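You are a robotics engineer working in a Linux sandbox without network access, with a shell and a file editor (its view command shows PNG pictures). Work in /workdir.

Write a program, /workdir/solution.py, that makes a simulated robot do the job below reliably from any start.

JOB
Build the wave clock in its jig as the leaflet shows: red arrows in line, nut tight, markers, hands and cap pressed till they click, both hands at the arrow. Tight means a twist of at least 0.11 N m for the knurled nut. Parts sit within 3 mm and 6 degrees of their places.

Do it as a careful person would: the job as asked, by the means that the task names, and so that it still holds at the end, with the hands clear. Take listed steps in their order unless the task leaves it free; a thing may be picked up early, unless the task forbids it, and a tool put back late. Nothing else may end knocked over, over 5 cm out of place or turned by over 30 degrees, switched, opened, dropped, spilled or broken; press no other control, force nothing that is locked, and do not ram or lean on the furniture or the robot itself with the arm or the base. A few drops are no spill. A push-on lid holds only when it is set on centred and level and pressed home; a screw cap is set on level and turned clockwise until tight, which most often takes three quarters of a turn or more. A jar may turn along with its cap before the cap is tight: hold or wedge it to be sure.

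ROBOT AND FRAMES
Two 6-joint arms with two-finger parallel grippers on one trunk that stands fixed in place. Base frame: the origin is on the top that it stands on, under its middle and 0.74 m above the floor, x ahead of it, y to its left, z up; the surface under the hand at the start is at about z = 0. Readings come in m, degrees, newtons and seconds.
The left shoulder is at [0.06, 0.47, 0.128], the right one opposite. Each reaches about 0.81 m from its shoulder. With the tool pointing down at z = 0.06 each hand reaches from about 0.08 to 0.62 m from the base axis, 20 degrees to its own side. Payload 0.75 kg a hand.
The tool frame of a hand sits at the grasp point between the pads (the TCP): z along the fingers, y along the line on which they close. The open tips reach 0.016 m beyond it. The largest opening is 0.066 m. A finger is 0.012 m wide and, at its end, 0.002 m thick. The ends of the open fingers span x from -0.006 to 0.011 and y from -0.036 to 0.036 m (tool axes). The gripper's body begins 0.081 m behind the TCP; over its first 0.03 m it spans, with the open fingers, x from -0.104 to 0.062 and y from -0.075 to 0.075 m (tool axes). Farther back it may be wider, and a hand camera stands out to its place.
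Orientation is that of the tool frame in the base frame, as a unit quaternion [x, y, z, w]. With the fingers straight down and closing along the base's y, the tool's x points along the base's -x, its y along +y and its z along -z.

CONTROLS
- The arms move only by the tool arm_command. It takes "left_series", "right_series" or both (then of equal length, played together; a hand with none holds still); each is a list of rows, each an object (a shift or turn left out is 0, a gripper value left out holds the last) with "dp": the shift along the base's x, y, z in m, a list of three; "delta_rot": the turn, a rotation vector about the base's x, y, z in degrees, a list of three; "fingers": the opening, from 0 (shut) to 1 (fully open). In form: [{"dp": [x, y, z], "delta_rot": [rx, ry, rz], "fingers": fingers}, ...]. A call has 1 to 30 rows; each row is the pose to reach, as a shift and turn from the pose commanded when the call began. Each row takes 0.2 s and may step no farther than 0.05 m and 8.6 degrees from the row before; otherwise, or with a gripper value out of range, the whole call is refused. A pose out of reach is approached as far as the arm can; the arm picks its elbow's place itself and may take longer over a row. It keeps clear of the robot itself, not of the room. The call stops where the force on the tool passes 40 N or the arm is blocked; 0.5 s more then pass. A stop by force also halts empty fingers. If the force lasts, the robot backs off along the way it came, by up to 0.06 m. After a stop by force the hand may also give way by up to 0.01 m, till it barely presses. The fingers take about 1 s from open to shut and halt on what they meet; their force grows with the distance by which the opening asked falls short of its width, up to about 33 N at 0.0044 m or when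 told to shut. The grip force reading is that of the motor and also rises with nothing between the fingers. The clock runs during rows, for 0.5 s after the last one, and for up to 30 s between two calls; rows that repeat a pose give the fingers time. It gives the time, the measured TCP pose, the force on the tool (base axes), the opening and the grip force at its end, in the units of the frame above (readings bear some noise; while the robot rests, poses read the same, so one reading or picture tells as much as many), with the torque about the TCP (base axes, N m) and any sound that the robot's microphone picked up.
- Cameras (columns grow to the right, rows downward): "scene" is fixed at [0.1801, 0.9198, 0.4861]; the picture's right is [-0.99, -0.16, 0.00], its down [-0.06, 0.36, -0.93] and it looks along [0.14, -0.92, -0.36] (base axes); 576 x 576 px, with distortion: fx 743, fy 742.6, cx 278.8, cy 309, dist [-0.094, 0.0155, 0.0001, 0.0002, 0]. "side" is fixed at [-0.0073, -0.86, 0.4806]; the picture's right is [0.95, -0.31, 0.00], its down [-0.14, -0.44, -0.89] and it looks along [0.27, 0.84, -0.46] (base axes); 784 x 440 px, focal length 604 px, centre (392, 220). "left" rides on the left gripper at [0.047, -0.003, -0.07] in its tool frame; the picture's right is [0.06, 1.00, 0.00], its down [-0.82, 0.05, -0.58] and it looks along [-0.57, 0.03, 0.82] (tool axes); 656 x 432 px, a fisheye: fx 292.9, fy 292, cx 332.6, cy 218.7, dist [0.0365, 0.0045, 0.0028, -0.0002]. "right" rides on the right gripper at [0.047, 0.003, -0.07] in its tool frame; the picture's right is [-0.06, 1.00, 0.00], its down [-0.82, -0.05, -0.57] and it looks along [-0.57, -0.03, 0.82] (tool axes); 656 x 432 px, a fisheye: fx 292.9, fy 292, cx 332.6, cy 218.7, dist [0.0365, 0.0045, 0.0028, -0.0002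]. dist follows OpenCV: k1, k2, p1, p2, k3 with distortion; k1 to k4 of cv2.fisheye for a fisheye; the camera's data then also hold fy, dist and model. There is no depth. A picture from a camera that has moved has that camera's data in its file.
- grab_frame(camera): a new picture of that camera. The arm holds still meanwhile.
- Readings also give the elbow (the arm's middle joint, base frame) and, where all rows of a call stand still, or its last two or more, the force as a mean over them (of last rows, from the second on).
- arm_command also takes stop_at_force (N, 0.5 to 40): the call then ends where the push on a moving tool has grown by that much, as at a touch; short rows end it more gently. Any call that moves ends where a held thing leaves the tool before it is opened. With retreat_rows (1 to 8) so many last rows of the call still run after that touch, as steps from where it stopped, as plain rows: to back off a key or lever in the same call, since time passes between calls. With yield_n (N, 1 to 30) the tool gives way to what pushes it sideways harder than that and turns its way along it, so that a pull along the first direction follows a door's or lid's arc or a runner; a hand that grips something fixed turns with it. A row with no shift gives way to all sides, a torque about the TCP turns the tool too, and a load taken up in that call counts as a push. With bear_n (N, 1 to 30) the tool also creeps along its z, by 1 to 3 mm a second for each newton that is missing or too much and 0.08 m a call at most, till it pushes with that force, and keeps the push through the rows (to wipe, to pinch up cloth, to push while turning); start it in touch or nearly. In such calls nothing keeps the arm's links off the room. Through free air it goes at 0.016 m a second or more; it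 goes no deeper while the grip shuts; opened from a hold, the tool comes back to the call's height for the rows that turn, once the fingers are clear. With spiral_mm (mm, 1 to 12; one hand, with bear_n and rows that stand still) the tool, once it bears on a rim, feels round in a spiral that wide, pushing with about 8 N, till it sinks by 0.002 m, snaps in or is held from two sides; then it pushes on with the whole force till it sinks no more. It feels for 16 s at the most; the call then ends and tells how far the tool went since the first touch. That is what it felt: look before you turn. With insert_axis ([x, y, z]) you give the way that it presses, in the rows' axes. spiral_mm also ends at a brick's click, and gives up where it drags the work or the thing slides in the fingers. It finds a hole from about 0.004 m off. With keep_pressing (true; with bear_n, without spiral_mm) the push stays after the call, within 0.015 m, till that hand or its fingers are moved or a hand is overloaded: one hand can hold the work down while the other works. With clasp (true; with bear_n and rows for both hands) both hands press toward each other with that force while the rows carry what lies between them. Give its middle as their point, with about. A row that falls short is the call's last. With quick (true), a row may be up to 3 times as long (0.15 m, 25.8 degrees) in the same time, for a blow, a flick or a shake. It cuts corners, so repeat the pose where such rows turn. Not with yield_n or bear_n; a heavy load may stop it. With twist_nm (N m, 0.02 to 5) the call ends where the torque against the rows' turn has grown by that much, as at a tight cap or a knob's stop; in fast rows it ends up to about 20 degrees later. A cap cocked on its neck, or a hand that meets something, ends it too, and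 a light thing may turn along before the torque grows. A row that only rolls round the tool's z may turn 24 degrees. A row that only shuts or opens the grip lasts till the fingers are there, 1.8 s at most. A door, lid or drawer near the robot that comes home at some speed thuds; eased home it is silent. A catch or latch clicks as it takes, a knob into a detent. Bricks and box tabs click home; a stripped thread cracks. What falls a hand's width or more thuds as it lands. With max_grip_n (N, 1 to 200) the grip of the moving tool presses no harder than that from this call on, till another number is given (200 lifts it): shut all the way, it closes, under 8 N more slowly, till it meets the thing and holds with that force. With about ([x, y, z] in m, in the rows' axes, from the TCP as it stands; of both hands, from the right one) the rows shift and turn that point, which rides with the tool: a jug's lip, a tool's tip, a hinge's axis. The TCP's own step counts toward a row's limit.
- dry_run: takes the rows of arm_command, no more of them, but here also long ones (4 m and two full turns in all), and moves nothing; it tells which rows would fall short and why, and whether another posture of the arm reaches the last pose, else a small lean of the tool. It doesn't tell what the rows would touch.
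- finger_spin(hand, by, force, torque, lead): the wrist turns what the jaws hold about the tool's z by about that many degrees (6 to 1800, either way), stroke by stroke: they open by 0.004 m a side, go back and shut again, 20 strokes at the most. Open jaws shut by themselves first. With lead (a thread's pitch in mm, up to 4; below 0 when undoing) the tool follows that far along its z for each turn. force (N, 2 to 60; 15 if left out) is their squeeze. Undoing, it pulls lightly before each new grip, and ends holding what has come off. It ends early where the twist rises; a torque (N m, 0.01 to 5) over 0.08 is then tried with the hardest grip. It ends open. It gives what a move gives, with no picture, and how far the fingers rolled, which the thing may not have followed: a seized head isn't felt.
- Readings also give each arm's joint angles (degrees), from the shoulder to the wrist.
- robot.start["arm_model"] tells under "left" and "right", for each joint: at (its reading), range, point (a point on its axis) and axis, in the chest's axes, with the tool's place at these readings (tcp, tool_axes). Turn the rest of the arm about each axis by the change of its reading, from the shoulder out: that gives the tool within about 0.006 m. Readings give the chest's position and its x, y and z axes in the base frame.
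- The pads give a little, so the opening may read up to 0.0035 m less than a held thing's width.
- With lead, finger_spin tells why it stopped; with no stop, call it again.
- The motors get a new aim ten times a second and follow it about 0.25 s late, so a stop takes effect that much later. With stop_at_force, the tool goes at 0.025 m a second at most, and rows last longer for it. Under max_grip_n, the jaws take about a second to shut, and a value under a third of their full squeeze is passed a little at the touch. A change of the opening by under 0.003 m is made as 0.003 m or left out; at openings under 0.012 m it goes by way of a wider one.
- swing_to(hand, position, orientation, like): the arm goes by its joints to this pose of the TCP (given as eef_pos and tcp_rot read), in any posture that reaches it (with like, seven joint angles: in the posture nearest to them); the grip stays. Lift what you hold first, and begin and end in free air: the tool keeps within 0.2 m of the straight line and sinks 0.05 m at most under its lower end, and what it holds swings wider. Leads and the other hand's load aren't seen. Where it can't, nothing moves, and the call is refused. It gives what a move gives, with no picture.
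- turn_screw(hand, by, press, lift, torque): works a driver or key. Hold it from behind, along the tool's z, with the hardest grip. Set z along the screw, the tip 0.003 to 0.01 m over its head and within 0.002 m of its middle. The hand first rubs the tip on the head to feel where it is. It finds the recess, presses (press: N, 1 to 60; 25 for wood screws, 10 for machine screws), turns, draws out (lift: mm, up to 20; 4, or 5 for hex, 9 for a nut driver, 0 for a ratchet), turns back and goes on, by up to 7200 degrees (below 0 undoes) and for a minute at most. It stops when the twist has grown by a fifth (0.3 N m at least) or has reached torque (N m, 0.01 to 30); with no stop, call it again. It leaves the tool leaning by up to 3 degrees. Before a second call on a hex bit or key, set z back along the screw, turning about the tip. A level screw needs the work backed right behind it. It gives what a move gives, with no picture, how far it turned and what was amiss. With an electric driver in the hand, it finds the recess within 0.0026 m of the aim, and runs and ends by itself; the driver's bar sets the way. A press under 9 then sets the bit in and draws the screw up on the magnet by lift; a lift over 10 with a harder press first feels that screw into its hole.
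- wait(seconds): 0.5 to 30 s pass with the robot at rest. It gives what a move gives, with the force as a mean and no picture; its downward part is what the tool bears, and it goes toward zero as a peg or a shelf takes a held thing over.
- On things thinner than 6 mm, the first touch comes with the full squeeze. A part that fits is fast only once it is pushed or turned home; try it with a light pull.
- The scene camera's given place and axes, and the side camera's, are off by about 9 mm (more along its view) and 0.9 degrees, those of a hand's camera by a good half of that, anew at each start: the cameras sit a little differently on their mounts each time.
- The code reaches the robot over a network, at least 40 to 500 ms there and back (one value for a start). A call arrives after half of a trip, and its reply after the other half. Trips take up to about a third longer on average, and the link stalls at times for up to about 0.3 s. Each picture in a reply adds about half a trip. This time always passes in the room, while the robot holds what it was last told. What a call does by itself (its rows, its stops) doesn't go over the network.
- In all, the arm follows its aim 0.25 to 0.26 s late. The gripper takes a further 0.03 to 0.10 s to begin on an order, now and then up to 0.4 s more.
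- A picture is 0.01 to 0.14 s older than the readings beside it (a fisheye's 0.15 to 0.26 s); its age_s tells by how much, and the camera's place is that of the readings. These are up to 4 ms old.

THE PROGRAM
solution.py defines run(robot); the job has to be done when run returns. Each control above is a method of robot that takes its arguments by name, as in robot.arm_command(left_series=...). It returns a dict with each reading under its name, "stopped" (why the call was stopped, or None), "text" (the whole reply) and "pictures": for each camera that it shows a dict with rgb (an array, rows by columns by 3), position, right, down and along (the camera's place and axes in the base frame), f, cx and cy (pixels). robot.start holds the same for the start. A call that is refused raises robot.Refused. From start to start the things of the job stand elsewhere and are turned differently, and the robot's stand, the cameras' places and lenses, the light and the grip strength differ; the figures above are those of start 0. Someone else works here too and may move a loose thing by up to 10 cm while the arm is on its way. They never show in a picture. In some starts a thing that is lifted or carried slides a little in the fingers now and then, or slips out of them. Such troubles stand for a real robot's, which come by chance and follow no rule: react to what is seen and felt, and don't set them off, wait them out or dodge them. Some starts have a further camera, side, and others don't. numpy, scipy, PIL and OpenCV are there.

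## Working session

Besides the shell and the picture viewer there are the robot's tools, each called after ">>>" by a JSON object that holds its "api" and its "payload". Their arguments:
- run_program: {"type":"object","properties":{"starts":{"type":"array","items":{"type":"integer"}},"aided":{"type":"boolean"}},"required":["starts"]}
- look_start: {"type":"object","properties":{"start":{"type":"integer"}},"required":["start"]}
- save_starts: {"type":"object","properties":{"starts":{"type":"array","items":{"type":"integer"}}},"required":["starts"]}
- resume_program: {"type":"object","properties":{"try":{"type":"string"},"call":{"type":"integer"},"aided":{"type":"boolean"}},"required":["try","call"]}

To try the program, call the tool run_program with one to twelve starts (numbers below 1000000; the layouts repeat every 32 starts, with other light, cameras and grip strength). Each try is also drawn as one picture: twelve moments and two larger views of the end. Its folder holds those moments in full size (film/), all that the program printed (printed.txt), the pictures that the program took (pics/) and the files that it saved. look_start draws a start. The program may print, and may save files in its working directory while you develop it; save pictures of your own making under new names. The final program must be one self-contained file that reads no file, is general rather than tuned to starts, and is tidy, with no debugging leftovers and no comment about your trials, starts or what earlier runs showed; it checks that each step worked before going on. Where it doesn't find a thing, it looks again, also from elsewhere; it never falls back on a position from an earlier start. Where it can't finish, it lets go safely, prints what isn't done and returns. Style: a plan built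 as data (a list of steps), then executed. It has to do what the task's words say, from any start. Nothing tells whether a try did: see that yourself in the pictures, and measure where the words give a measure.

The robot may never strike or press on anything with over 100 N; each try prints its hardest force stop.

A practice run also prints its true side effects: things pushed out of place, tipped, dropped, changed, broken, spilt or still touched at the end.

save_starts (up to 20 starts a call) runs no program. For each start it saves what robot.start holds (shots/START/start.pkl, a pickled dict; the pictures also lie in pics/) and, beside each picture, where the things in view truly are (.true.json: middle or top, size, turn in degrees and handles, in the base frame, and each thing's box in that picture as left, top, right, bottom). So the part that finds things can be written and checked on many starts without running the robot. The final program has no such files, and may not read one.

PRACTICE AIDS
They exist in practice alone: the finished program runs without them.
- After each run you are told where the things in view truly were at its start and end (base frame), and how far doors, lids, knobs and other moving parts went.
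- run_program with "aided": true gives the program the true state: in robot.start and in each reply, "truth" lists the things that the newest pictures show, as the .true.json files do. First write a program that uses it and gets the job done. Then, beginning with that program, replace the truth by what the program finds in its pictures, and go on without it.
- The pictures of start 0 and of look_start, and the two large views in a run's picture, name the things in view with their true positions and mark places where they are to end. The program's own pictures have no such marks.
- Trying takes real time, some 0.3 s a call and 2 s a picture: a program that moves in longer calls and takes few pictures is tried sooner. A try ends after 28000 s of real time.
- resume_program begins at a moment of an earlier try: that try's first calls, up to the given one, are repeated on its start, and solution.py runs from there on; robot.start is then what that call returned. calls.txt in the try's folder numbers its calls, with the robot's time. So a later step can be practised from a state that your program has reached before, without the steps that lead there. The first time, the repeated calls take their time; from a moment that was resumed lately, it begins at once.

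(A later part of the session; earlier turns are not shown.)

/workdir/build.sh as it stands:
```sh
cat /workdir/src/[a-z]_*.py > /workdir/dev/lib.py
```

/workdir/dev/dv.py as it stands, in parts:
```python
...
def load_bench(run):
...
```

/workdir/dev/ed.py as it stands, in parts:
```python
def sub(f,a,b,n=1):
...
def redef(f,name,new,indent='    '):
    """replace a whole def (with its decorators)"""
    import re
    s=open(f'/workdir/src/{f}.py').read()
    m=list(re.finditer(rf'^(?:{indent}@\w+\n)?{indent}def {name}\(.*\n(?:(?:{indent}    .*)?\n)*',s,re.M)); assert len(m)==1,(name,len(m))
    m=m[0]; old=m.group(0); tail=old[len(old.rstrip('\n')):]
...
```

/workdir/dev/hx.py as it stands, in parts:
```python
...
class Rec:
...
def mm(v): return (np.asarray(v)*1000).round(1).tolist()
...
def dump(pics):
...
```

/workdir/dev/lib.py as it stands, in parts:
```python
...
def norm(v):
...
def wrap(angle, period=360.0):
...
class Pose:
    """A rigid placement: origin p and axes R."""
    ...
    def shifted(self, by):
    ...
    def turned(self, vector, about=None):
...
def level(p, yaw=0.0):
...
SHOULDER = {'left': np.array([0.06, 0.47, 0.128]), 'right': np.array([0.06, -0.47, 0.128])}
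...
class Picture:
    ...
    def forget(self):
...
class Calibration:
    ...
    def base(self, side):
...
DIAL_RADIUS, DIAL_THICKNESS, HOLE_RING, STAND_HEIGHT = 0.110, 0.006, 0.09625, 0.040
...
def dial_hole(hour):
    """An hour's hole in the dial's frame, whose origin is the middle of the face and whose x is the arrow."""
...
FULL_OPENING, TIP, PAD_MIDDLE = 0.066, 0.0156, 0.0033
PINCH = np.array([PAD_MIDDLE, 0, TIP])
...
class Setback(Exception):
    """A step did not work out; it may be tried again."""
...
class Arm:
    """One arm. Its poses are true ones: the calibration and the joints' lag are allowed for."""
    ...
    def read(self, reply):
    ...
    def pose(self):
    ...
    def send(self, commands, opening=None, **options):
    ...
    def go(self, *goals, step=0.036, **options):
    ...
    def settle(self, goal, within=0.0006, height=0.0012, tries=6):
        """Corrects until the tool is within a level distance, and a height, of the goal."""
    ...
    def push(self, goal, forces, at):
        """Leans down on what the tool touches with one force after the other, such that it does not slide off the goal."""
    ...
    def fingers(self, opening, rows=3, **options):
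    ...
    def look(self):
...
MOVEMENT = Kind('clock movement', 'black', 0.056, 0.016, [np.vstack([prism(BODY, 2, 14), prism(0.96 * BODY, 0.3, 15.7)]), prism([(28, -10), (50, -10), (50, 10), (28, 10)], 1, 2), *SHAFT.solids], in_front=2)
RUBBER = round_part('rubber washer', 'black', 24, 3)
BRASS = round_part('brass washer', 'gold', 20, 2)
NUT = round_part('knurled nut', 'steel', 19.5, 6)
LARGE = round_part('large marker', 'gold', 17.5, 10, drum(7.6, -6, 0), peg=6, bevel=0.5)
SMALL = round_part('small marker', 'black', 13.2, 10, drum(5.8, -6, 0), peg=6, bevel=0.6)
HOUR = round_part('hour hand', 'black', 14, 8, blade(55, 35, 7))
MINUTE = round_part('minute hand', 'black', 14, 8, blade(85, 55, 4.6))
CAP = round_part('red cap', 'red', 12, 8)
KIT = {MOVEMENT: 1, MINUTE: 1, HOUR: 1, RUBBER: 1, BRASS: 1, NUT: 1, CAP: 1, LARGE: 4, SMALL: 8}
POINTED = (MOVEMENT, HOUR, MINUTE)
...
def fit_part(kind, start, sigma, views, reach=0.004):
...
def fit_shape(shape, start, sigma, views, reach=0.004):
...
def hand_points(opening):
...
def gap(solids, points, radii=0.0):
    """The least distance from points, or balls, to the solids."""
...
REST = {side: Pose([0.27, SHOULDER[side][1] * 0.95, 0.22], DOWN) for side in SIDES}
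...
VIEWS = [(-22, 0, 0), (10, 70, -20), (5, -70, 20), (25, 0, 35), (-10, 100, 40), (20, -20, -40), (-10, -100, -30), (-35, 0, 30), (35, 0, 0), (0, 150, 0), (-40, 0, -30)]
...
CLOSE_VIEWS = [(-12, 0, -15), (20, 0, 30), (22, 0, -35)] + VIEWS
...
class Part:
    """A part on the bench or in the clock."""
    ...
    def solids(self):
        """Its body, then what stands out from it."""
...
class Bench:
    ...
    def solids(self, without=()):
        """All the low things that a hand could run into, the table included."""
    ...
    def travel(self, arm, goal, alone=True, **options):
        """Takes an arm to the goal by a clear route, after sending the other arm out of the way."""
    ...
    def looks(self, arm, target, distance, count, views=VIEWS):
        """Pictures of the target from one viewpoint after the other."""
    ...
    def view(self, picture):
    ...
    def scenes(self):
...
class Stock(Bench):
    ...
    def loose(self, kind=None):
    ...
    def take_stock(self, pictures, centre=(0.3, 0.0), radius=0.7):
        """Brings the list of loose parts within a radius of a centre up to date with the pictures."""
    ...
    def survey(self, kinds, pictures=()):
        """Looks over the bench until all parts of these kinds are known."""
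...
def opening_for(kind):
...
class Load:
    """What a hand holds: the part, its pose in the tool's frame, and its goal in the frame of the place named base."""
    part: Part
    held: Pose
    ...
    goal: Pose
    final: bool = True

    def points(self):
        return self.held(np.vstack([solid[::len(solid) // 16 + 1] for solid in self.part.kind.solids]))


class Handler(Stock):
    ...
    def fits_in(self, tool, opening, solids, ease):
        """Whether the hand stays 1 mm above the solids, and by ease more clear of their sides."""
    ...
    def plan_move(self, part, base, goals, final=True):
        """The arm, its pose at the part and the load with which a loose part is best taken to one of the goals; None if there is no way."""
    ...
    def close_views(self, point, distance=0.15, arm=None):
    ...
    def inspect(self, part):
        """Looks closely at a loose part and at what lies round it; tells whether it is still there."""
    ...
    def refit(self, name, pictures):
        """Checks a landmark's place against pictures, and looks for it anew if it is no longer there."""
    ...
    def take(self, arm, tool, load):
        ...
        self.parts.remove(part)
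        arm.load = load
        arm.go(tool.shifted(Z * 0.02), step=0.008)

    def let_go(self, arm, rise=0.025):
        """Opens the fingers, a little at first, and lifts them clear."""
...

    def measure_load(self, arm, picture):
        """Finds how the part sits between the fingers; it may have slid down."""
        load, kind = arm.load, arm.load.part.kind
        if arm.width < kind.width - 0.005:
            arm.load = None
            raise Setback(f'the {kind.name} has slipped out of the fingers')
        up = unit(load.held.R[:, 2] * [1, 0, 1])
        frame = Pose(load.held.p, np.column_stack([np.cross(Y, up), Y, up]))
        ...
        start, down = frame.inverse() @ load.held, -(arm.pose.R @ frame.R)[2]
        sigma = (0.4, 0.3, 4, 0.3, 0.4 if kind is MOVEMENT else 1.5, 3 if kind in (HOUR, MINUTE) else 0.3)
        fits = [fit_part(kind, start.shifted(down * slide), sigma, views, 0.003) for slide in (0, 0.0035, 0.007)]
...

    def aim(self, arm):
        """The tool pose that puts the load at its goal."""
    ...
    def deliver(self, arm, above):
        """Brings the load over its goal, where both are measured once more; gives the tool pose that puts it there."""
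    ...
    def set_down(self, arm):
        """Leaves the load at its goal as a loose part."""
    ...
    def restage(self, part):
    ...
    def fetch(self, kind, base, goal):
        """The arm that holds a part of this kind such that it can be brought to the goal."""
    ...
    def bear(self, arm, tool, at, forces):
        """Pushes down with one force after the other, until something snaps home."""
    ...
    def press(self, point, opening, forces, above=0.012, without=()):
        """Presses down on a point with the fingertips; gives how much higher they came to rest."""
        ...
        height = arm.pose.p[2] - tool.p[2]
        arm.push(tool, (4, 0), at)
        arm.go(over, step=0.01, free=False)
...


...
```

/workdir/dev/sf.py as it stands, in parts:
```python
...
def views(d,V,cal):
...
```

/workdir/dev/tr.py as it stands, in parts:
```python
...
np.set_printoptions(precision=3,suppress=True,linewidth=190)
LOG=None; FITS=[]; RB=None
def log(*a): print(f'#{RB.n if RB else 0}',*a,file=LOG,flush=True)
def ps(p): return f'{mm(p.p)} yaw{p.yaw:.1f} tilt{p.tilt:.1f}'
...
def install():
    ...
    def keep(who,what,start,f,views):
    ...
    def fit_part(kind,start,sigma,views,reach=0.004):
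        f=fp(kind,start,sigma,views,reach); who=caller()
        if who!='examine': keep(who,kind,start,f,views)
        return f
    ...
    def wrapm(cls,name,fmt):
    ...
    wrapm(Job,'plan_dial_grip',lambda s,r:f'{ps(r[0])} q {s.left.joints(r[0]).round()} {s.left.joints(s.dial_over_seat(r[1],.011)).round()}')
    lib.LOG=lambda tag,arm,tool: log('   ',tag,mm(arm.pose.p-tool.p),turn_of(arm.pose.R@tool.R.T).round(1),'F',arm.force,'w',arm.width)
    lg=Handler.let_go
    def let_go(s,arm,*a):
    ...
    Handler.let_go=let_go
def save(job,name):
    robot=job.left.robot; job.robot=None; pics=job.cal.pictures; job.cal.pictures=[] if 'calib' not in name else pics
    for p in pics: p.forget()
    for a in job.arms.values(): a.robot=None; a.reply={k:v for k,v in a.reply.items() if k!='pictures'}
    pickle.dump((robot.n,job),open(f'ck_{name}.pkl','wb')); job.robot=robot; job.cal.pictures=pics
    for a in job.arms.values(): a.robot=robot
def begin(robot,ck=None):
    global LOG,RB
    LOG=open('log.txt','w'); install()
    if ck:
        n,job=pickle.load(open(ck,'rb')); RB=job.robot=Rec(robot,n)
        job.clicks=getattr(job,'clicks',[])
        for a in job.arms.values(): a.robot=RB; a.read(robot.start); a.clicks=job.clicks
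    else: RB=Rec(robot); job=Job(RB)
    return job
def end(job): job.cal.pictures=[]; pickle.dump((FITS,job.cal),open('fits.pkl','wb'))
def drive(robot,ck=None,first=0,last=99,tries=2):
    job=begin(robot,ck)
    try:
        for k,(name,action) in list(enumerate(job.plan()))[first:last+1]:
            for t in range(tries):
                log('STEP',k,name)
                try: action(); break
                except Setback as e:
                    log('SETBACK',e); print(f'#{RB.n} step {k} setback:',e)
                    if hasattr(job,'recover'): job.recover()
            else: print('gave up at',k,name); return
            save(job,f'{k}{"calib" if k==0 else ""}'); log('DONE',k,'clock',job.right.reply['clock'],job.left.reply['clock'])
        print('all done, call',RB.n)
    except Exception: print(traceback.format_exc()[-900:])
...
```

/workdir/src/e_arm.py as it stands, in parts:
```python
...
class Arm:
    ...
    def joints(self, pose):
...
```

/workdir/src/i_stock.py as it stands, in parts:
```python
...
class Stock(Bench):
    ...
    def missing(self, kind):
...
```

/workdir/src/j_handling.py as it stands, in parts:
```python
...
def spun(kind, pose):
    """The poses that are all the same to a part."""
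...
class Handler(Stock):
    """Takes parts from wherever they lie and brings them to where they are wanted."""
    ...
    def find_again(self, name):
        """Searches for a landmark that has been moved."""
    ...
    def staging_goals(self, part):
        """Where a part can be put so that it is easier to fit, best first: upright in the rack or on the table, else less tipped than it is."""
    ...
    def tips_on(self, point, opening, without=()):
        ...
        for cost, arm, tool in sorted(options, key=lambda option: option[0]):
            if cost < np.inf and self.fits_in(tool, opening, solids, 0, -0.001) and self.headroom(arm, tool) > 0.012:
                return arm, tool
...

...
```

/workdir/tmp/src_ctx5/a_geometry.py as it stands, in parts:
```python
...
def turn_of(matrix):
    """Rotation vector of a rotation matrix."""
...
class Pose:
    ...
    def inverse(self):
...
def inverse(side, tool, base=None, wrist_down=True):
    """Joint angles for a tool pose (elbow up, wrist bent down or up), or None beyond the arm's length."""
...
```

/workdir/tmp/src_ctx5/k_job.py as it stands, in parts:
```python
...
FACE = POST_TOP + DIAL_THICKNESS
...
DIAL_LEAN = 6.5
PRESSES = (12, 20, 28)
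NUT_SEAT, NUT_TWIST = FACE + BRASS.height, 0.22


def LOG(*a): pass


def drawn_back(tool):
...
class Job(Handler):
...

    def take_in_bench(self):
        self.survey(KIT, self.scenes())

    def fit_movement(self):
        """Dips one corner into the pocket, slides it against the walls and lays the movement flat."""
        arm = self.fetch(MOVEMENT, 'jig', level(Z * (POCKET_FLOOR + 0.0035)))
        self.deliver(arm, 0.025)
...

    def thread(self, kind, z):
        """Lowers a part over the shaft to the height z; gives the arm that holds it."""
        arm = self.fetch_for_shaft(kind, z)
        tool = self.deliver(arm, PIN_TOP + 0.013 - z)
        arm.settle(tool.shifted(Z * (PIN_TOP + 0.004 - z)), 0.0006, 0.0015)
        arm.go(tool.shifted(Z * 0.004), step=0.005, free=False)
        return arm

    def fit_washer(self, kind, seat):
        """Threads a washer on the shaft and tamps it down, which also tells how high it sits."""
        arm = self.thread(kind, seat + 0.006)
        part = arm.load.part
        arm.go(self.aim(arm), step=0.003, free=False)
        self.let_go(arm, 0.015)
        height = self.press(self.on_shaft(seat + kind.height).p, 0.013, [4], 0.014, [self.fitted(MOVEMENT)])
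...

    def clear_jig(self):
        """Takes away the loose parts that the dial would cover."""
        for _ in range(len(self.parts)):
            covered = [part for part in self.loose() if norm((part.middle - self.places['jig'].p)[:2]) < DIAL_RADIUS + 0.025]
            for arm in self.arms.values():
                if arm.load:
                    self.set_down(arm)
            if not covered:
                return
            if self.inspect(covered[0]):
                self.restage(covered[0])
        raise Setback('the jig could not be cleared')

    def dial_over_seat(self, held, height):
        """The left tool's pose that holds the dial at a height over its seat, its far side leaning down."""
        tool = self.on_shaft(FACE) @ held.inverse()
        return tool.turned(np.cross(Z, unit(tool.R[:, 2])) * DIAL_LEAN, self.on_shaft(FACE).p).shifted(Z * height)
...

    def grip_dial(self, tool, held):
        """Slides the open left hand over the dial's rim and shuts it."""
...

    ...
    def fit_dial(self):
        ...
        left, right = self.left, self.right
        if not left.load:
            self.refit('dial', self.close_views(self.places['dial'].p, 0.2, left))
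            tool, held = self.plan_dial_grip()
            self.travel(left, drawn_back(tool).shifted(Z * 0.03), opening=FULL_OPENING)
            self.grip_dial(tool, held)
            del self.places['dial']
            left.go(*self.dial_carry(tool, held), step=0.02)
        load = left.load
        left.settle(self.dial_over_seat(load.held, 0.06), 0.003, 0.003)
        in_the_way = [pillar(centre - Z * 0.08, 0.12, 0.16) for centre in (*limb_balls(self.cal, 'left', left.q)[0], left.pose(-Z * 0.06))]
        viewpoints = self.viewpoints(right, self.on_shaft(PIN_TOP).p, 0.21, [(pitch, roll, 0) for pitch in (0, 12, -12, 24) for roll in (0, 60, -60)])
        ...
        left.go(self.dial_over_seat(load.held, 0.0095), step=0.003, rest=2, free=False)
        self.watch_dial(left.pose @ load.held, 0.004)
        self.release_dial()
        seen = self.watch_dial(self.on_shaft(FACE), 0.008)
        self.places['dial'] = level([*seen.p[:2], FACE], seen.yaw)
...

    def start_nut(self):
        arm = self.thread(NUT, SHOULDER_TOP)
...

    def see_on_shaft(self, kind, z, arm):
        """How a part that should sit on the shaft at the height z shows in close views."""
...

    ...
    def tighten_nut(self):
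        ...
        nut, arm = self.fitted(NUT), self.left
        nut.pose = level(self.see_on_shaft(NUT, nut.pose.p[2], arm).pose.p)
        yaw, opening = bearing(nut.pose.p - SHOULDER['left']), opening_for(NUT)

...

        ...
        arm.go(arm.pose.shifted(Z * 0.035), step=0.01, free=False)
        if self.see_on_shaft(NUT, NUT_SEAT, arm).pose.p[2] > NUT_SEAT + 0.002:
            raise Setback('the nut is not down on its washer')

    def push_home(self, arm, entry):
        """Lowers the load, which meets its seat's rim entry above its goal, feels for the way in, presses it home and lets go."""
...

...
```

```bash
cd /workdir/dev; python - <<'E'
from ed import *
J='j_handling'; K='k_job'
sub(J,'self.fits_in(tool, opening, solids, 0, -0.001)','self.fits_in(tool.shifted(Z * 0.002), opening, solids, 0, 0.0009)')
sub(J,'''    final: bool = True

''','''    final: bool = True
    origin: Pose = None

''')
sub(J,'''    """What a hand holds: the part, its pose in the tool's frame, and its goal in the frame of the place named base."""''',
'''    """What a hand holds: the part, its pose in the tool's frame, its goal in the frame of the place named base, and the tool's pose when it took it."""''')
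sub(J,'''        arm.load = load
''','''        arm.load, load.origin = load, tool
''')
sub(J,'''        load, kind = arm.load, arm.load.part.kind
        if arm.width < kind.width - 0.005:
            arm.load = None
            raise Setback(f'the {kind.name} has slipped out of the fingers')
''','''        load, kind = arm.load, arm.load.part.kind
        self.check_grip(arm)
''')
sub(J,'''    def measure_load(''','''    def check_grip(self, arm):
        kind = arm.load.part.kind
        if arm.width < kind.width - 0.005:
            arm.load = None
            raise Setback(f'the {kind.name} has slipped out of the fingers')

    def measure_load(''')
sub(J,'''1.5, 3 if kind in (HOUR, MINUTE) else 0.3)''','''1.5, 0.3)''')
sub(J,'''        arm.push(tool, (4, 0), at)''','''        arm.push(tool, (4, 0), at)''')
sub(K,'''PRESSES = (12, 20, 28)
NUT_SEAT, NUT_TWIST = FACE + BRASS.height, 0.22


def LOG(*a): pass
''','''PRESSES = (12, 20, 28, 34)
NUT_SEAT, NUT_TWIST = FACE + BRASS.height, 0.22
# For the parts that click on to the shaft: the heights at which they meet their spindle and at which they are home.
SPINDLES = {HOUR: (0.073, 0.0652), MINUTE: (0.081, 0.0732), CAP: (0.086, 0.0812)}
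ATTEMPTS = 4
''')
redef(K,'take_in_bench','''
    def take_in_bench(self):
        self.survey(KIT, self.scenes())
        for picture in self.cal.pictures:
            picture.forget()
''')
redef(K,'thread','''
    def thread(self, kind, z):
        """Lowers a part over the shaft to the height z and lets go of it there."""
        arm = self.fetch_for_shaft(kind, z)
        part, tool = arm.load.part, self.deliver(arm, PIN_TOP + 0.014 - z)
        arm.settle(tool.shifted(Z * (PIN_TOP + 0.005 - z)), 0.0006, 0.0015)
        arm.go(tool.shifted(Z * 0.004), step=0.005, free=False)
        arm.go(tool, step=0.003, free=False)
        self.check_grip(arm)
        if arm.pose.p[2] - tool.p[2] > 0.004:
            raise Setback(f'the {kind.name} does not go over the shaft')
        self.let_go(arm, 0.015)
        self.record(part, self.on_shaft(z))
''')
redef(K,'fit_washer','''
    def tamp(self, kind, seat):
        """Presses a washer down round the shaft, which also tells how high it sits."""
        washer = self.fitted(kind)
        washer.pose = self.on_shaft(seat)
        if self.press(washer.pose(Z * kind.height), 0.013, [4], 0.014, [self.fitted(MOVEMENT)]) > 0.003:
            raise Setback(f'the {kind.name} does not sit on its seat')
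''')
redef(K,'clear_jig','''
    def clear_jig(self):
        """Takes away the loose parts that the dial would cover."""
        jig = self.places['jig'].p
        self.take_stock(list(self.looks(self.right, jig, 0.24, 4 if any(map(self.missing, KIT)) else 2, VIEWS, 20)), jig, DIAL_RADIUS + 0.04)
        for _ in range(len(self.parts)):
            for arm in self.arms.values():
                if arm.load:
                    self.set_down(arm)
            covered = [part for part in self.loose() if norm((part.middle - jig)[:2]) < DIAL_RADIUS + 0.025]
            if not covered:
                return
            if self.inspect(covered[0]):
                self.restage(covered[0])
        raise Setback('the jig could not be cleared')
''')
redef(K,'grip_dial','''
    def take_dial(self):
        """Slides the open left hand over the dial's rim, shuts it and carries the dial to above the jig."""
        arm = self.left
        if not self.refit('dial', self.close_views(self.places['dial'].p, 0.2, arm)):
            self.find_again('dial')
        tool, held = self.plan_dial_grip()
        self.travel(arm, drawn_back(tool).shifted(Z * 0.03), opening=FULL_OPENING, rest=2)
        fit_shape(dial_shape, self.places['dial'], (2, 2, 0.3, 0.1, 0.1, 1.5), [self.view(arm.look())])
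        arm.settle(drawn_back(tool), 0.001, 0.0015)
        arm.go(tool, step=0.01, free=False)
        arm.fingers(0, 8, max_grip_n=200)
        if not 0.003 < arm.width < 0.009:
            self.release_dial()
            raise Setback('the dial was not gripped')
        arm.load, arm.doubt = Load(Part(DIAL, self.places.pop('dial')), held, 'jig', Pose(), origin=tool), 1.0
        arm.go(*self.dial_carry(tool, held), step=0.02)
''')
sub(K,'''        if not left.load:
            self.refit('dial', self.close_views(self.places['dial'].p, 0.2, left))
            tool, held = self.plan_dial_grip()
            self.travel(left, drawn_back(tool).shifted(Z * 0.03), opening=FULL_OPENING)
            self.grip_dial(tool, held)
            del self.places['dial']
            left.go(*self.dial_carry(tool, held), step=0.02)
        load = left.load
        left.settle(self.dial_over_seat(load.held, 0.06), 0.003, 0.003)
''','''        if not left.load and 'dial' not in self.places:
            raise Setback('the dial has been dropped')
        if not left.load:
            self.take_dial()
        load = left.load
        left.settle(self.dial_over_seat(load.held, 0.06), 0.003, 0.003)
        self.check_grip(left)
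''')
sub(K,'''        self.watch_dial(left.pose @ load.held, 0.004)
        self.release_dial()
''','''        self.places['dial'] = self.on_shaft(FACE)
        self.release_dial()
''')
redef(K,'start_nut','')
redef(K,'see_on_shaft','''
    def see(self, kind, seat, arm=None):
        """How a part that should have this pose on the dial shows in close views."""
        pictures = self.close_views(seat.p, 0.17 if kind in POINTED else 0.15, arm)
        self.refit('dial', pictures)
        starts = [seat.shifted(Z * lift).turned(Z * yaw) for lift in (-0.003, 0, 0.003, 0.007) for yaw in ((0, 7, -7, 15, -15) if kind in POINTED else (0,))]
        fits = (fit_part(kind, start, (1.5, 1.5, 3, 1, 1, 4 if kind in POINTED else 0.01), list(map(self.view, pictures))) for start in starts)
        return max(fits, key=lambda fit: fit.count)
''')
sub(K,'self.see_on_shaft(NUT, nut.pose.p[2], arm)','self.see(NUT, nut.pose, arm)')
sub(K,'''        if self.see_on_shaft(NUT, NUT_SEAT, arm).pose.p[2] > NUT_SEAT + 0.002:
''','''        nut.pose = self.on_shaft(NUT_SEAT)
        if self.see(NUT, nut.pose, arm).pose.p[2] > NUT_SEAT + 0.002:
''')
s=open('/workdir/src/k_job.py').read()
s=s[:s.index('    def push_home(')]+'''    def push_in(self, arm, entry):
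        """Lowers the load, which meets its seat's rim entry above its goal, feels for the way in, presses it home and lets go."""
        load, tool, clicks = arm.load, self.aim(arm), sum(self.clicks)
        kind, seat, at = load.part.kind, self.places['dial'] @ load.goal, load.held.p

        def clicked():
            return sum(self.clicks) > clicks

        def entered():
            return clicked() or arm.pose.p[2] - tool.p[2] < entry - 0.0015

        arm.settle(tool.shifted(Z * (entry + 0.0025)), 0.0004, 0.0012, 8)
        arm.go(tool.shifted(Z * (entry - 0.002)), step=0.0015, free=False)
        arm.push(tool.shifted(Z * (entry - 0.003)), (2, 4, 4, 4), at)
        if not entered():
            arm.send([arm.command] * 5, bear_n=10, spiral_mm=3, insert_axis=[0, 0, -1])
        if not clicked():
            self.bear(arm, Pose([*arm.pose.p[:2], tool.p[2]], tool.R), at, PRESSES if entered() else PRESSES[:1])
            arm.push(Pose(arm.pose.p, tool.R), (8, 5, 3, 3), at)
        self.check_grip(arm)
        if not entered():
            raise Setback(f'the {kind.name} does not find its way in')
        self.let_go(arm)
        seen = None if clicked() else self.see(kind, seat, arm)
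        if seen and (seen.support < 0.4 or norm(seen.pose.p - seat.p) > 0.0035):
            self.parts.append(Part(kind, seen.pose))
            raise Setback(f'the {kind.name} has not gone in')
        self.record(load.part, self.places['dial'] @ load.goal)

    def press_home(self):
        """Presses on the push-fit parts with the fingertips, the latest first, until there has been a click for each."""
        parts = [part for part in self.parts if part.fitted and part.kind in PUSH_FITS]
        for part in parts[::-1]:
            if sum(self.clicks) < len(parts) and (part.kind.peg or part is parts[-1]):
                self.press(part.pose(Z * part.kind.height), 0.008 * (part.kind in POINTED), PRESSES)
        if sum(self.clicks) < len(parts):
            print('A part was pressed with all force, but not heard to click.')
        self.clicks[:] = [len(parts)]

    def fit_marker(self, hour):
        kind = SMALL if hour % 3 else LARGE
        arm = self.fetch(kind, 'dial', level(dial_hole(hour)))
        self.deliver(arm, 0.02)
        self.push_in(arm, kind.peg)

    def fit_on_shaft(self, kind):
        entry, seat = SPINDLES[kind]
        arm = self.fetch_for_shaft(kind, seat)
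        tool = self.deliver(arm, PIN_TOP + 0.014 - seat)
        if kind is not CAP:
            arm.settle(tool.shifted(Z * (PIN_TOP + 0.005 - seat)), 0.0006, 0.0015)
        self.push_in(arm, entry - seat)

    def point_hand(self, kind):
        """Turns a hand by its hub until it has clicked and is seen to point at the arrow."""
        hand = self.fitted(kind)
        for _ in range(4):
            self.press_home()
            seen = self.see(kind, hand.pose)
            if seen.support < 0.4:
                raise Setback(f'the {kind.name} is not seen on the shaft')
            hand.pose, error = level(hand.pose.p, seen.pose.yaw), wrap(seen.pose.yaw - self.places['dial'].yaw)
            if abs(error) < 2.5:
                return
            move = self.plan_move(hand, 'table', [hand.pose.turned(-Z * error)])
            if not move:
                break
            arm, tool, _ = move
            self.travel(arm, tool.shifted(Z * 0.025), opening=opening_for(kind))
            arm.go(tool, step=0.007)
            arm.settle(tool, 0.0007, 0.001, 4)
            arm.fingers(0, 6, max_grip_n=200)
            arm.go(arm.pose.turned(-Z * error, hand.pose.p), free=False)
            self.let_go(arm)
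        raise Setback(f'the {kind.name} does not point at the arrow')

    def check_clock(self):
        """Looks the finished clock over."""
        pictures = list(self.looks(self.left, self.on_shaft(FACE).p, 0.22, 3, CLOSE_VIEWS, 20))
        if not self.refit('dial', pictures) or not self.refit('jig', pictures) or abs(wrap(self.places['dial'].yaw - self.places['jig'].yaw)) > 5:
            raise Setback('the red arrows are not seen in line')
        for part in (part for part in self.parts if part.kind in (MINUTE, CAP)):
            fit = fit_part(part.kind, part.pose, (1, 1, 1.5, 0.5, 0.5, 2), list(map(self.view, pictures)))
            if fit.support < 0.3 or norm(fit.pose.p - part.pose.p) > 0.003 or (part.kind is MINUTE and abs(wrap(fit.pose.yaw - self.places['dial'].yaw)) > 5):
                raise Setback(f'the {part.kind.name} is not seen in its place')

    def back_off(self, arm):
        """Draws a hand away from what it may be touching; its load it keeps."""
        if arm.load and arm.width < arm.load.part.kind.width - 0.005:
            arm.load = None
        if gap(self.solids(), arm.pose(hand_points(arm.width))) < 0.02:
            if not arm.load:
                arm.fingers(min(FULL_OPENING, arm.width + 0.011))
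            arm.go(drawn_back(arm.pose) if arm.pose.tilt < 115 and not arm.load else arm.pose.shifted(Z * 0.03), step=0.008, free=False)

    def recover(self):
        """After a setback, brings both hands clear and looks for whatever has got lost."""
        for arm in self.arms.values():
            self.back_off(arm)
        lost = list(filter(self.missing, KIT))
        if lost and self.parts and not any(arm.load for arm in self.arms.values()):
            self.survey(lost)

    def put_back(self, arm):
        """Returns the load to where it was taken from."""
        origin = arm.load.origin
        if arm.load.part.kind is DIAL:
            arm.go(*self.dial_carry(origin, arm.load.held)[::-1], origin, step=0.015, free=False)
            self.release_dial()
        else:
            self.travel(arm, origin.shifted(Z * 0.02))
            arm.go(origin.shifted(Z * 0.001), step=0.005, free=False)
            self.let_go(arm)

    def stand_down(self):
        """Lets go of everything and takes both arms away from the work."""
        for arm in sorted(self.arms.values(), key=lambda arm: bool(arm.load)):
            with suppress(Setback):
                self.back_off(arm)
                if arm.load:
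                    self.put_back(arm)
                self.travel(arm, REST[arm.side], alone=False, opening=FULL_OPENING)

    def attempt(self, action):
        """Carries out one step, trying again after a setback; tells whether it worked."""
        for number in range(ATTEMPTS):
            try:
                if number:
                    self.recover()
                action()
                return True
            except Setback as setback:
                print(f'Setback: {setback}.')
        return False

    def plan(self):
        """The steps, in the leaflet's order, each as a name and an action."""
        steps = [('cameras placed against the fingers', self.learn_fingers),
                 ('left arm calibrated', self.calibrate_left),
                 ('right arm calibrated', self.calibrate_right),
                 ('parts found', self.take_in_bench),
                 ('movement in the pocket', self.fit_movement),
                 ('rubber washer on the shaft', partial(self.thread, RUBBER, MOVEMENT_TOP + 0.006)),
                 ('rubber washer down', partial(self.tamp, RUBBER, MOVEMENT_TOP)),
                 ('room for the dial', self.clear_jig),
                 ('dial on the posts, arrows in line', self.fit_dial),
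                 ('brass washer on the shaft', partial(self.thread, BRASS, FACE + 0.006)),
                 ('brass washer down', partial(self.tamp, BRASS, FACE)),
                 ('nut on the shaft', partial(self.thread, NUT, SHOULDER_TOP)),
                 ('nut tight', self.tighten_nut)]
        for hour in (12, 3, 6, 9, 1, 2, 4, 5, 7, 8, 10, 11):
            steps += [(f'marker at {hour} in its hole', partial(self.fit_marker, hour)), (f'marker at {hour} clicked', self.press_home)]
        for kind in (HOUR, MINUTE):
            steps += [(f'{kind.name} on the shaft', partial(self.fit_on_shaft, kind)), (f'{kind.name} clicked, at the arrow', partial(self.point_hand, kind))]
        return steps + [('red cap on the shaft', partial(self.fit_on_shaft, CAP)), ('red cap clicked', self.press_home), ('clock looked over', self.check_clock)]


def run(robot):
    job = Job(robot)
    steps = job.plan()
    try:
        while steps and job.attempt(steps[0][1]):
            steps.pop(0)
    finally:
        job.stand_down()
    print('Not done: ' + '; '.join(name for name, _ in steps) + '.' if steps else 'The clock is built.')
'''
open('/workdir/src/k_job.py','w').write(s)
sub('a_geometry','import re\n','import re\nfrom contextlib import suppress\n')
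E
cd ..; sh build.sh; cd dev; python -c "import lib"; python -m pyflakes lib.py 2>&1 | head
```

```text
python3.13: No module named pyflakes
```

```bash
cd /workdir/dev; python - <<'E'
from ed import *
sub('k_job',''' or not self.refit('jig', pictures) or ''',''' or ''')
s=open('tr.py').read()
a=s.index("    lib.LOG=lambda"); b=s.index("    lg=Handler.let_go")
s=s[:a]+'''    def miss(tag,arm):
        if JOB and arm.load and arm.load.part.kind is not DIAL:
            t=JOB.aim(arm); log('   ',tag,mm(arm.pose.p-t.p),turn_of(arm.pose.R@t.R.T).round(1),'F',arm.force,'w',arm.width)
        else: log('   ',tag,'at',mm(arm.pose(PINCH)),'F',arm.force)
    pu,sd=Arm.push,Arm.send
    def push(s,goal,forces,at):
        if tuple(forces)==(2,4,4,4): miss('down',s)
        pu(s,goal,forces,at); miss('push%d'%forces[-1],s)
    def send(s,c,opening=None,**o):
        sd(s,c,opening,**o)
        if 'bear_n' in o: miss('spiral',s)
    Arm.push,Arm.send=push,send
    wrapm(Job,'see',lambda s,r,k,seat,*a:f'{k.name} d {mm(r.pose.p-seat.p)} {ps(r.pose)} sup {r.support:.2f}/{r.count} dial {ps(s.places["dial"])} jig yaw {s.places["jig"].yaw:.1f}')
    wrapm(Job,'nut_holds',lambda s,r,arm:f'{r} {arm.twist}')
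    Job.recover=(lambda m:lambda s:(log('RECOVER'),m(s)))(Job.recover)
    lib.print=lambda *a:(log('PRINT',*a),print(f'#{RB.n}',*a))
'''+s[b:s.index('def save(')]+'''def save(job,name):
    pics=job.cal.pictures; job.cal.pictures=[] if name!=2 else pics
    for p in pics: p.forget()
    for a in job.arms.values(): a.robot=None; a.reply={k:v for k,v in a.reply.items() if k!='pictures'}
    pickle.dump((RB.n,job),open(f'ck_{name}.pkl','wb')); job.cal.pictures=pics
    for a in job.arms.values(): a.robot=RB
def begin(robot,ck=None):
    global LOG,RB,JOB
    LOG=open('log.txt','w'); install()
    if ck:
        n,job=pickle.load(open(ck,'rb')); RB=Rec(robot,n)
        for a in job.arms.values(): a.robot=RB; a.read(robot.start); a.clicks=job.clicks
    else: RB=Rec(robot); job=Job(RB)
    JOB=job; return job
def end(job): job.cal.pictures=[]; pickle.dump((FITS,job.cal),open('fits.pkl','wb'))
def drive(robot,ck=None,only=range(99),hook=None):
    job=begin(robot,ck)
    try:
        if hook: hook(job)
        for k,(name,action) in enumerate(job.plan()):
            if k not in only: continue
            log('STEP',k,name); n=RB.n
            if not job.attempt(action): print('gave up at',k,name); break
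            if RB.n>n: save(job,k); log('DONE',k,'clock',max(job.right.reply['clock'],job.left.reply['clock']))
        else: print('all done, call',RB.n)
        job.stand_down()
    except Exception: print(traceback.format_exc()[-900:])
    finally: end(job)
'''
s=s.replace("LOG=None; FITS=[]; RB=None","LOG=None; FITS=[]; RB=None; JOB=None")
s=s.replace("if who!='examine': keep(who,kind,start,f,views)","if who=='see': FITS.append((RB.n,who,kind,f,[(p.call,p.side,c,p.width) for p,c in views]))\n        elif who!='examine': keep(who,kind,start,f,views)")
open('tr.py','w').write(s)
E
cd ..; sh build.sh; cd dev; cat > p1.py <<'E'
from dv import *
import tr,sys
for run in ('019_start28','019_start6','019_start19','019_start4'):
    b,T,F=load_bench(run); b.__class__=Job; P=b.shots+b.scenes(); b.take_stock(P)
    def show(part,base,goals,final=True):
        t=time.time(); r=b.plan_move(part,base,goals,final); s=f'{part.kind.name:15s} tilt{part.pose.tilt:4.0f} {base} {time.time()-t:.1f}s '
        if not r: print(s,'NONE'); return
        arm,tool,l=r; g=b.places[base]@l.goal@l.held.inverse()
        print(s,f'{arm.side} lean {180-tool.tilt:.0f}/{180-g.tilt:.0f} depth {1000*(TIP-l.held(Z*part.kind.height/2)[2]):.1f} to tilt {l.goal.tilt:.0f} q {arm.joints(tool).round()[2:]} {arm.joints(g).round()[2:]}'); return r
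    print(run,'jig dist',norm((b.places['jig'].p-SHOULDER['right'])[:2]).round(3),{k.name:b.missing(k) for k in KIT if b.missing(k)})
    m=b.loose(MOVEMENT)[0]; m.pose=b.places['jig']@level(Z*.03); m.fitted=True
    show(b.loose(RUBBER)[0],'jig',spun(RUBBER,level(Z*.052)))
    for p in b.loose():
        for k in range(3):
          if p.pose.tilt>10:
            for base,goals in b.staging_goals(p):
                r=show(p,base,goals,False)
                if r: p.pose=b.places[base]@r[2].goal; break
    b.places['dial']=b.on_shaft(FACE)
    for k,z in ((BRASS,.006),(NUT,.007),(HOUR,.010),(MINUTE,.018),(CAP,.026)): show(b.loose(k)[0],'dial',spun(k,level(Z*z)))
    if run[-2:]=='t4':
        p=b.loose(BRASS)[0]; p.pose=level([0.3,-0.36,0])
        if not show(p,'dial',spun(BRASS,level(Z*.006))):
            for base,goals in b.staging_goals(p):
                r=show(p,base,goals,False)
                if r: p.pose=b.places[base]@r[2].goal; break
            show(p,'dial',spun(BRASS,level(Z*.006)))
E
python p1.py
```

```text
019_start28 jig dist 0.556 {}
rubber washer   tilt   0 jig 0.2s  right lean 5/5 depth 6.0 to tilt 0 q [85. -1. 63.  8.] [56.  0. 80. -3.]
small marker    tilt  90 rack 1.2s  right lean 45/45 depth 2.5 to tilt 0 q [  94.   29.   91. -144.] [ 75.   2. 111.   6.]
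large marker    tilt  44 table 0.7s  right lean 14/30 depth 3.5 to tilt 0 q [137. -20.  50. 110.] [83.  9. 93. 19.]
brass washer    tilt   0 dial 0.3s  right lean 10/10 depth 4.5 to tilt 0 q [99. -4. 52. 19.] [63.  1. 72. -4.]
knurled nut     tilt   0 dial 0.2s  right lean 10/10 depth 6.0 to tilt 0 q [106.  -2.  49.  11.] [63.  1. 73. -4.]
hour hand       tilt   0 dial 3.0s  right lean 10/10 depth 0.5 to tilt 0 q [92. -5. 56. 26.] [ 61.   4.  75. -20.]
minute hand     tilt   0 dial 1.3s  right lean 10/10 depth 0.5 to tilt 0 q [74. -7. 65. 40.] [ 60.   3.  77. -20.]
red cap         tilt   0 dial 0.9s  right lean 5/5 depth 2.5 to tilt 0 q [110.  -0.  53.  -3.] [51.  0. 86. -3.]
019_start6 jig dist 0.598 {}
rubber washer   tilt   0 jig 0.3s  right lean 15/15 depth 4.5 to tilt 0 q [98. -3. 45. 14.] [56.  2. 67. -3.]
small marker    tilt  90 rack 1.1s  NONE
small marker    tilt  90 table 0.2s  NONE
small marker    tilt  90 table 0.3s  NONE
small marker    tilt  90 table 0.3s  NONE
small marker    tilt  90 table 0.5s  right lean 5/5 depth 4.5 to tilt 90 q [92. -3. 58. 49.] [66.  1. 68.  6.]
small marker    tilt  90 rack 0.5s  left lean 40/50 depth 1.5 to tilt 0 q [137.  90.  22.  65.] [ 72.  60.  42. -84.]
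brass washer    tilt   0 dial 0.3s  right lean 15/15 depth 4.5 to tilt 0 q [107.  -8.  43.  27.] [55.  2. 69. -3.]
knurled nut     tilt   0 dial 0.2s  right lean 15/15 depth 6.0 to tilt 0 q [116.  -5.  39.  19.] [54.  2. 69. -3.]
hour hand       tilt   0 dial 1.5s  right lean 15/15 depth -0.5 to tilt 0 q [101. -14.  51.  53.] [ 53.   6.  71. -20.]
minute hand     tilt   0 dial 1.7s  right lean 20/20 depth 0.5 to tilt 0 q [ 81. -19.  59.  68.] [ 61.   8.  63. -22.]
red cap         tilt   0 dial 0.6s  right lean 15/15 depth 1.5 to tilt 0 q [95.  3. 45. -8.] [51.  2. 73. -3.]
019_start19 jig dist 0.619 {}
rubber washer   tilt   0 jig 0.6s  right lean 20/20 depth 4.5 to tilt 0 q [102. -16.  37.  36.] [54.  1. 60. -8.]
small marker    tilt 180 rack 0.1s  NONE
small marker    tilt 180 table 0.1s  NONE
small marker    tilt 180 table 0.1s  NONE
small marker    tilt 180 table 0.1s  NONE
small marker    tilt 180 table 0.8s  right lean 40/50 depth 0.5 to tilt 90 q [104.  17.  83.  25.] [  92.   64.   49. -110.]
small marker    tilt  90 rack 0.6s  left lean 40/50 depth 1.5 to tilt 0 q [132. -71.  31. -65.] [ 59. -49.  40.  73.]
small marker    tilt 180 rack 0.2s  NONE
small marker    tilt 180 table 0.1s  NONE
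small marker    tilt 180 table 0.1s  NONE
small marker    tilt 180 table 0.1s  NONE
small marker    tilt 180 table 1.2s  right lean 40/50 depth 0.5 to tilt 90 q [102. -55.  49. -69.] [  92.   64.   49. -110.]
small marker    tilt  90 rack 0.7s  left lean 40/50 depth 1.5 to tilt 0 q [132. -71.  31. -65.] [ 75. -58.  35.  84.]
brass washer    tilt   0 dial 0.3s  right lean 20/20 depth 4.5 to tilt 0 q [112. -22.  36.  53.] [53.  1. 61. -8.]
knurled nut     tilt   0 dial 0.2s  right lean 20/20 depth 6.0 to tilt 0 q [120. -27.  37.  68.] [53.  1. 61. -8.]
hour hand       tilt   0 dial 0.8s  right lean 20/20 depth -0.5 to tilt 0 q [107. -26.  46.  77.] [53.  1. 63. -8.]
minute hand     tilt   0 dial 1.5s  right lean 20/20 depth 0.5 to tilt 0 q [ 80. -24.  59.  81.] [52.  1. 64. -8.]
red cap         tilt   0 dial 0.5s  right lean 20/20 depth 0.5 to tilt 0 q [134.  27.  40. -96.] [50.  1. 65. -8.]
019_start4 jig dist 0.598 {}
rubber washer   tilt   0 jig 0.3s  right lean 15/15 depth 4.5 to tilt 0 q [90.  2. 45. -7.] [57. -1. 64.  2.]
large marker    tilt  44 table 0.5s  right lean 14/30 depth 0.5 to tilt 0 q [128. -18.  39.  68.] [77.  2. 93.  6.]
small marker    tilt  53 rack 2.2s  right lean 33/20 depth 3.5 to tilt 0 q [ 66. -25.  90. -43.] [115.  22.  38. -61.]
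brass washer    tilt   0 dial 0.3s  right lean 15/15 depth 4.5 to tilt 0 q [92. -2. 44.  4.] [56. -1. 65.  2.]
knurled nut     tilt   0 dial 0.2s  right lean 15/15 depth 6.0 to tilt 0 q [92.  1. 45. -5.] [56. -1. 66.  2.]
hour hand       tilt   0 dial 1.2s  right lean 15/15 depth -0.5 to tilt 0 q [74. -9. 55. 34.] [55. -1. 67.  2.]
minute hand     tilt   0 dial 1.3s  right lean 15/15 depth 0.5 to tilt 0 q [72. -9. 56. 32.] [ 53.   3.  69. -15.]
red cap         tilt   0 dial 0.9s  right lean 15/15 depth 1.5 to tilt 0 q [121.  15.  36. -51.] [53. -1. 70.  2.]
brass washer    tilt   0 dial 1.5s  NONE
brass washer    tilt   0 table 2.5s  right lean 5/5 depth 0.5 to tilt 0 q [141.  -0.  37.  -5.] [66. -0. 65. -5.]
brass washer    tilt   0 dial 2.2s  left lean 0/0 depth 0.5 to tilt 0 q [106.   4.  56.   3.] [67.  4. 80.  6.]
```

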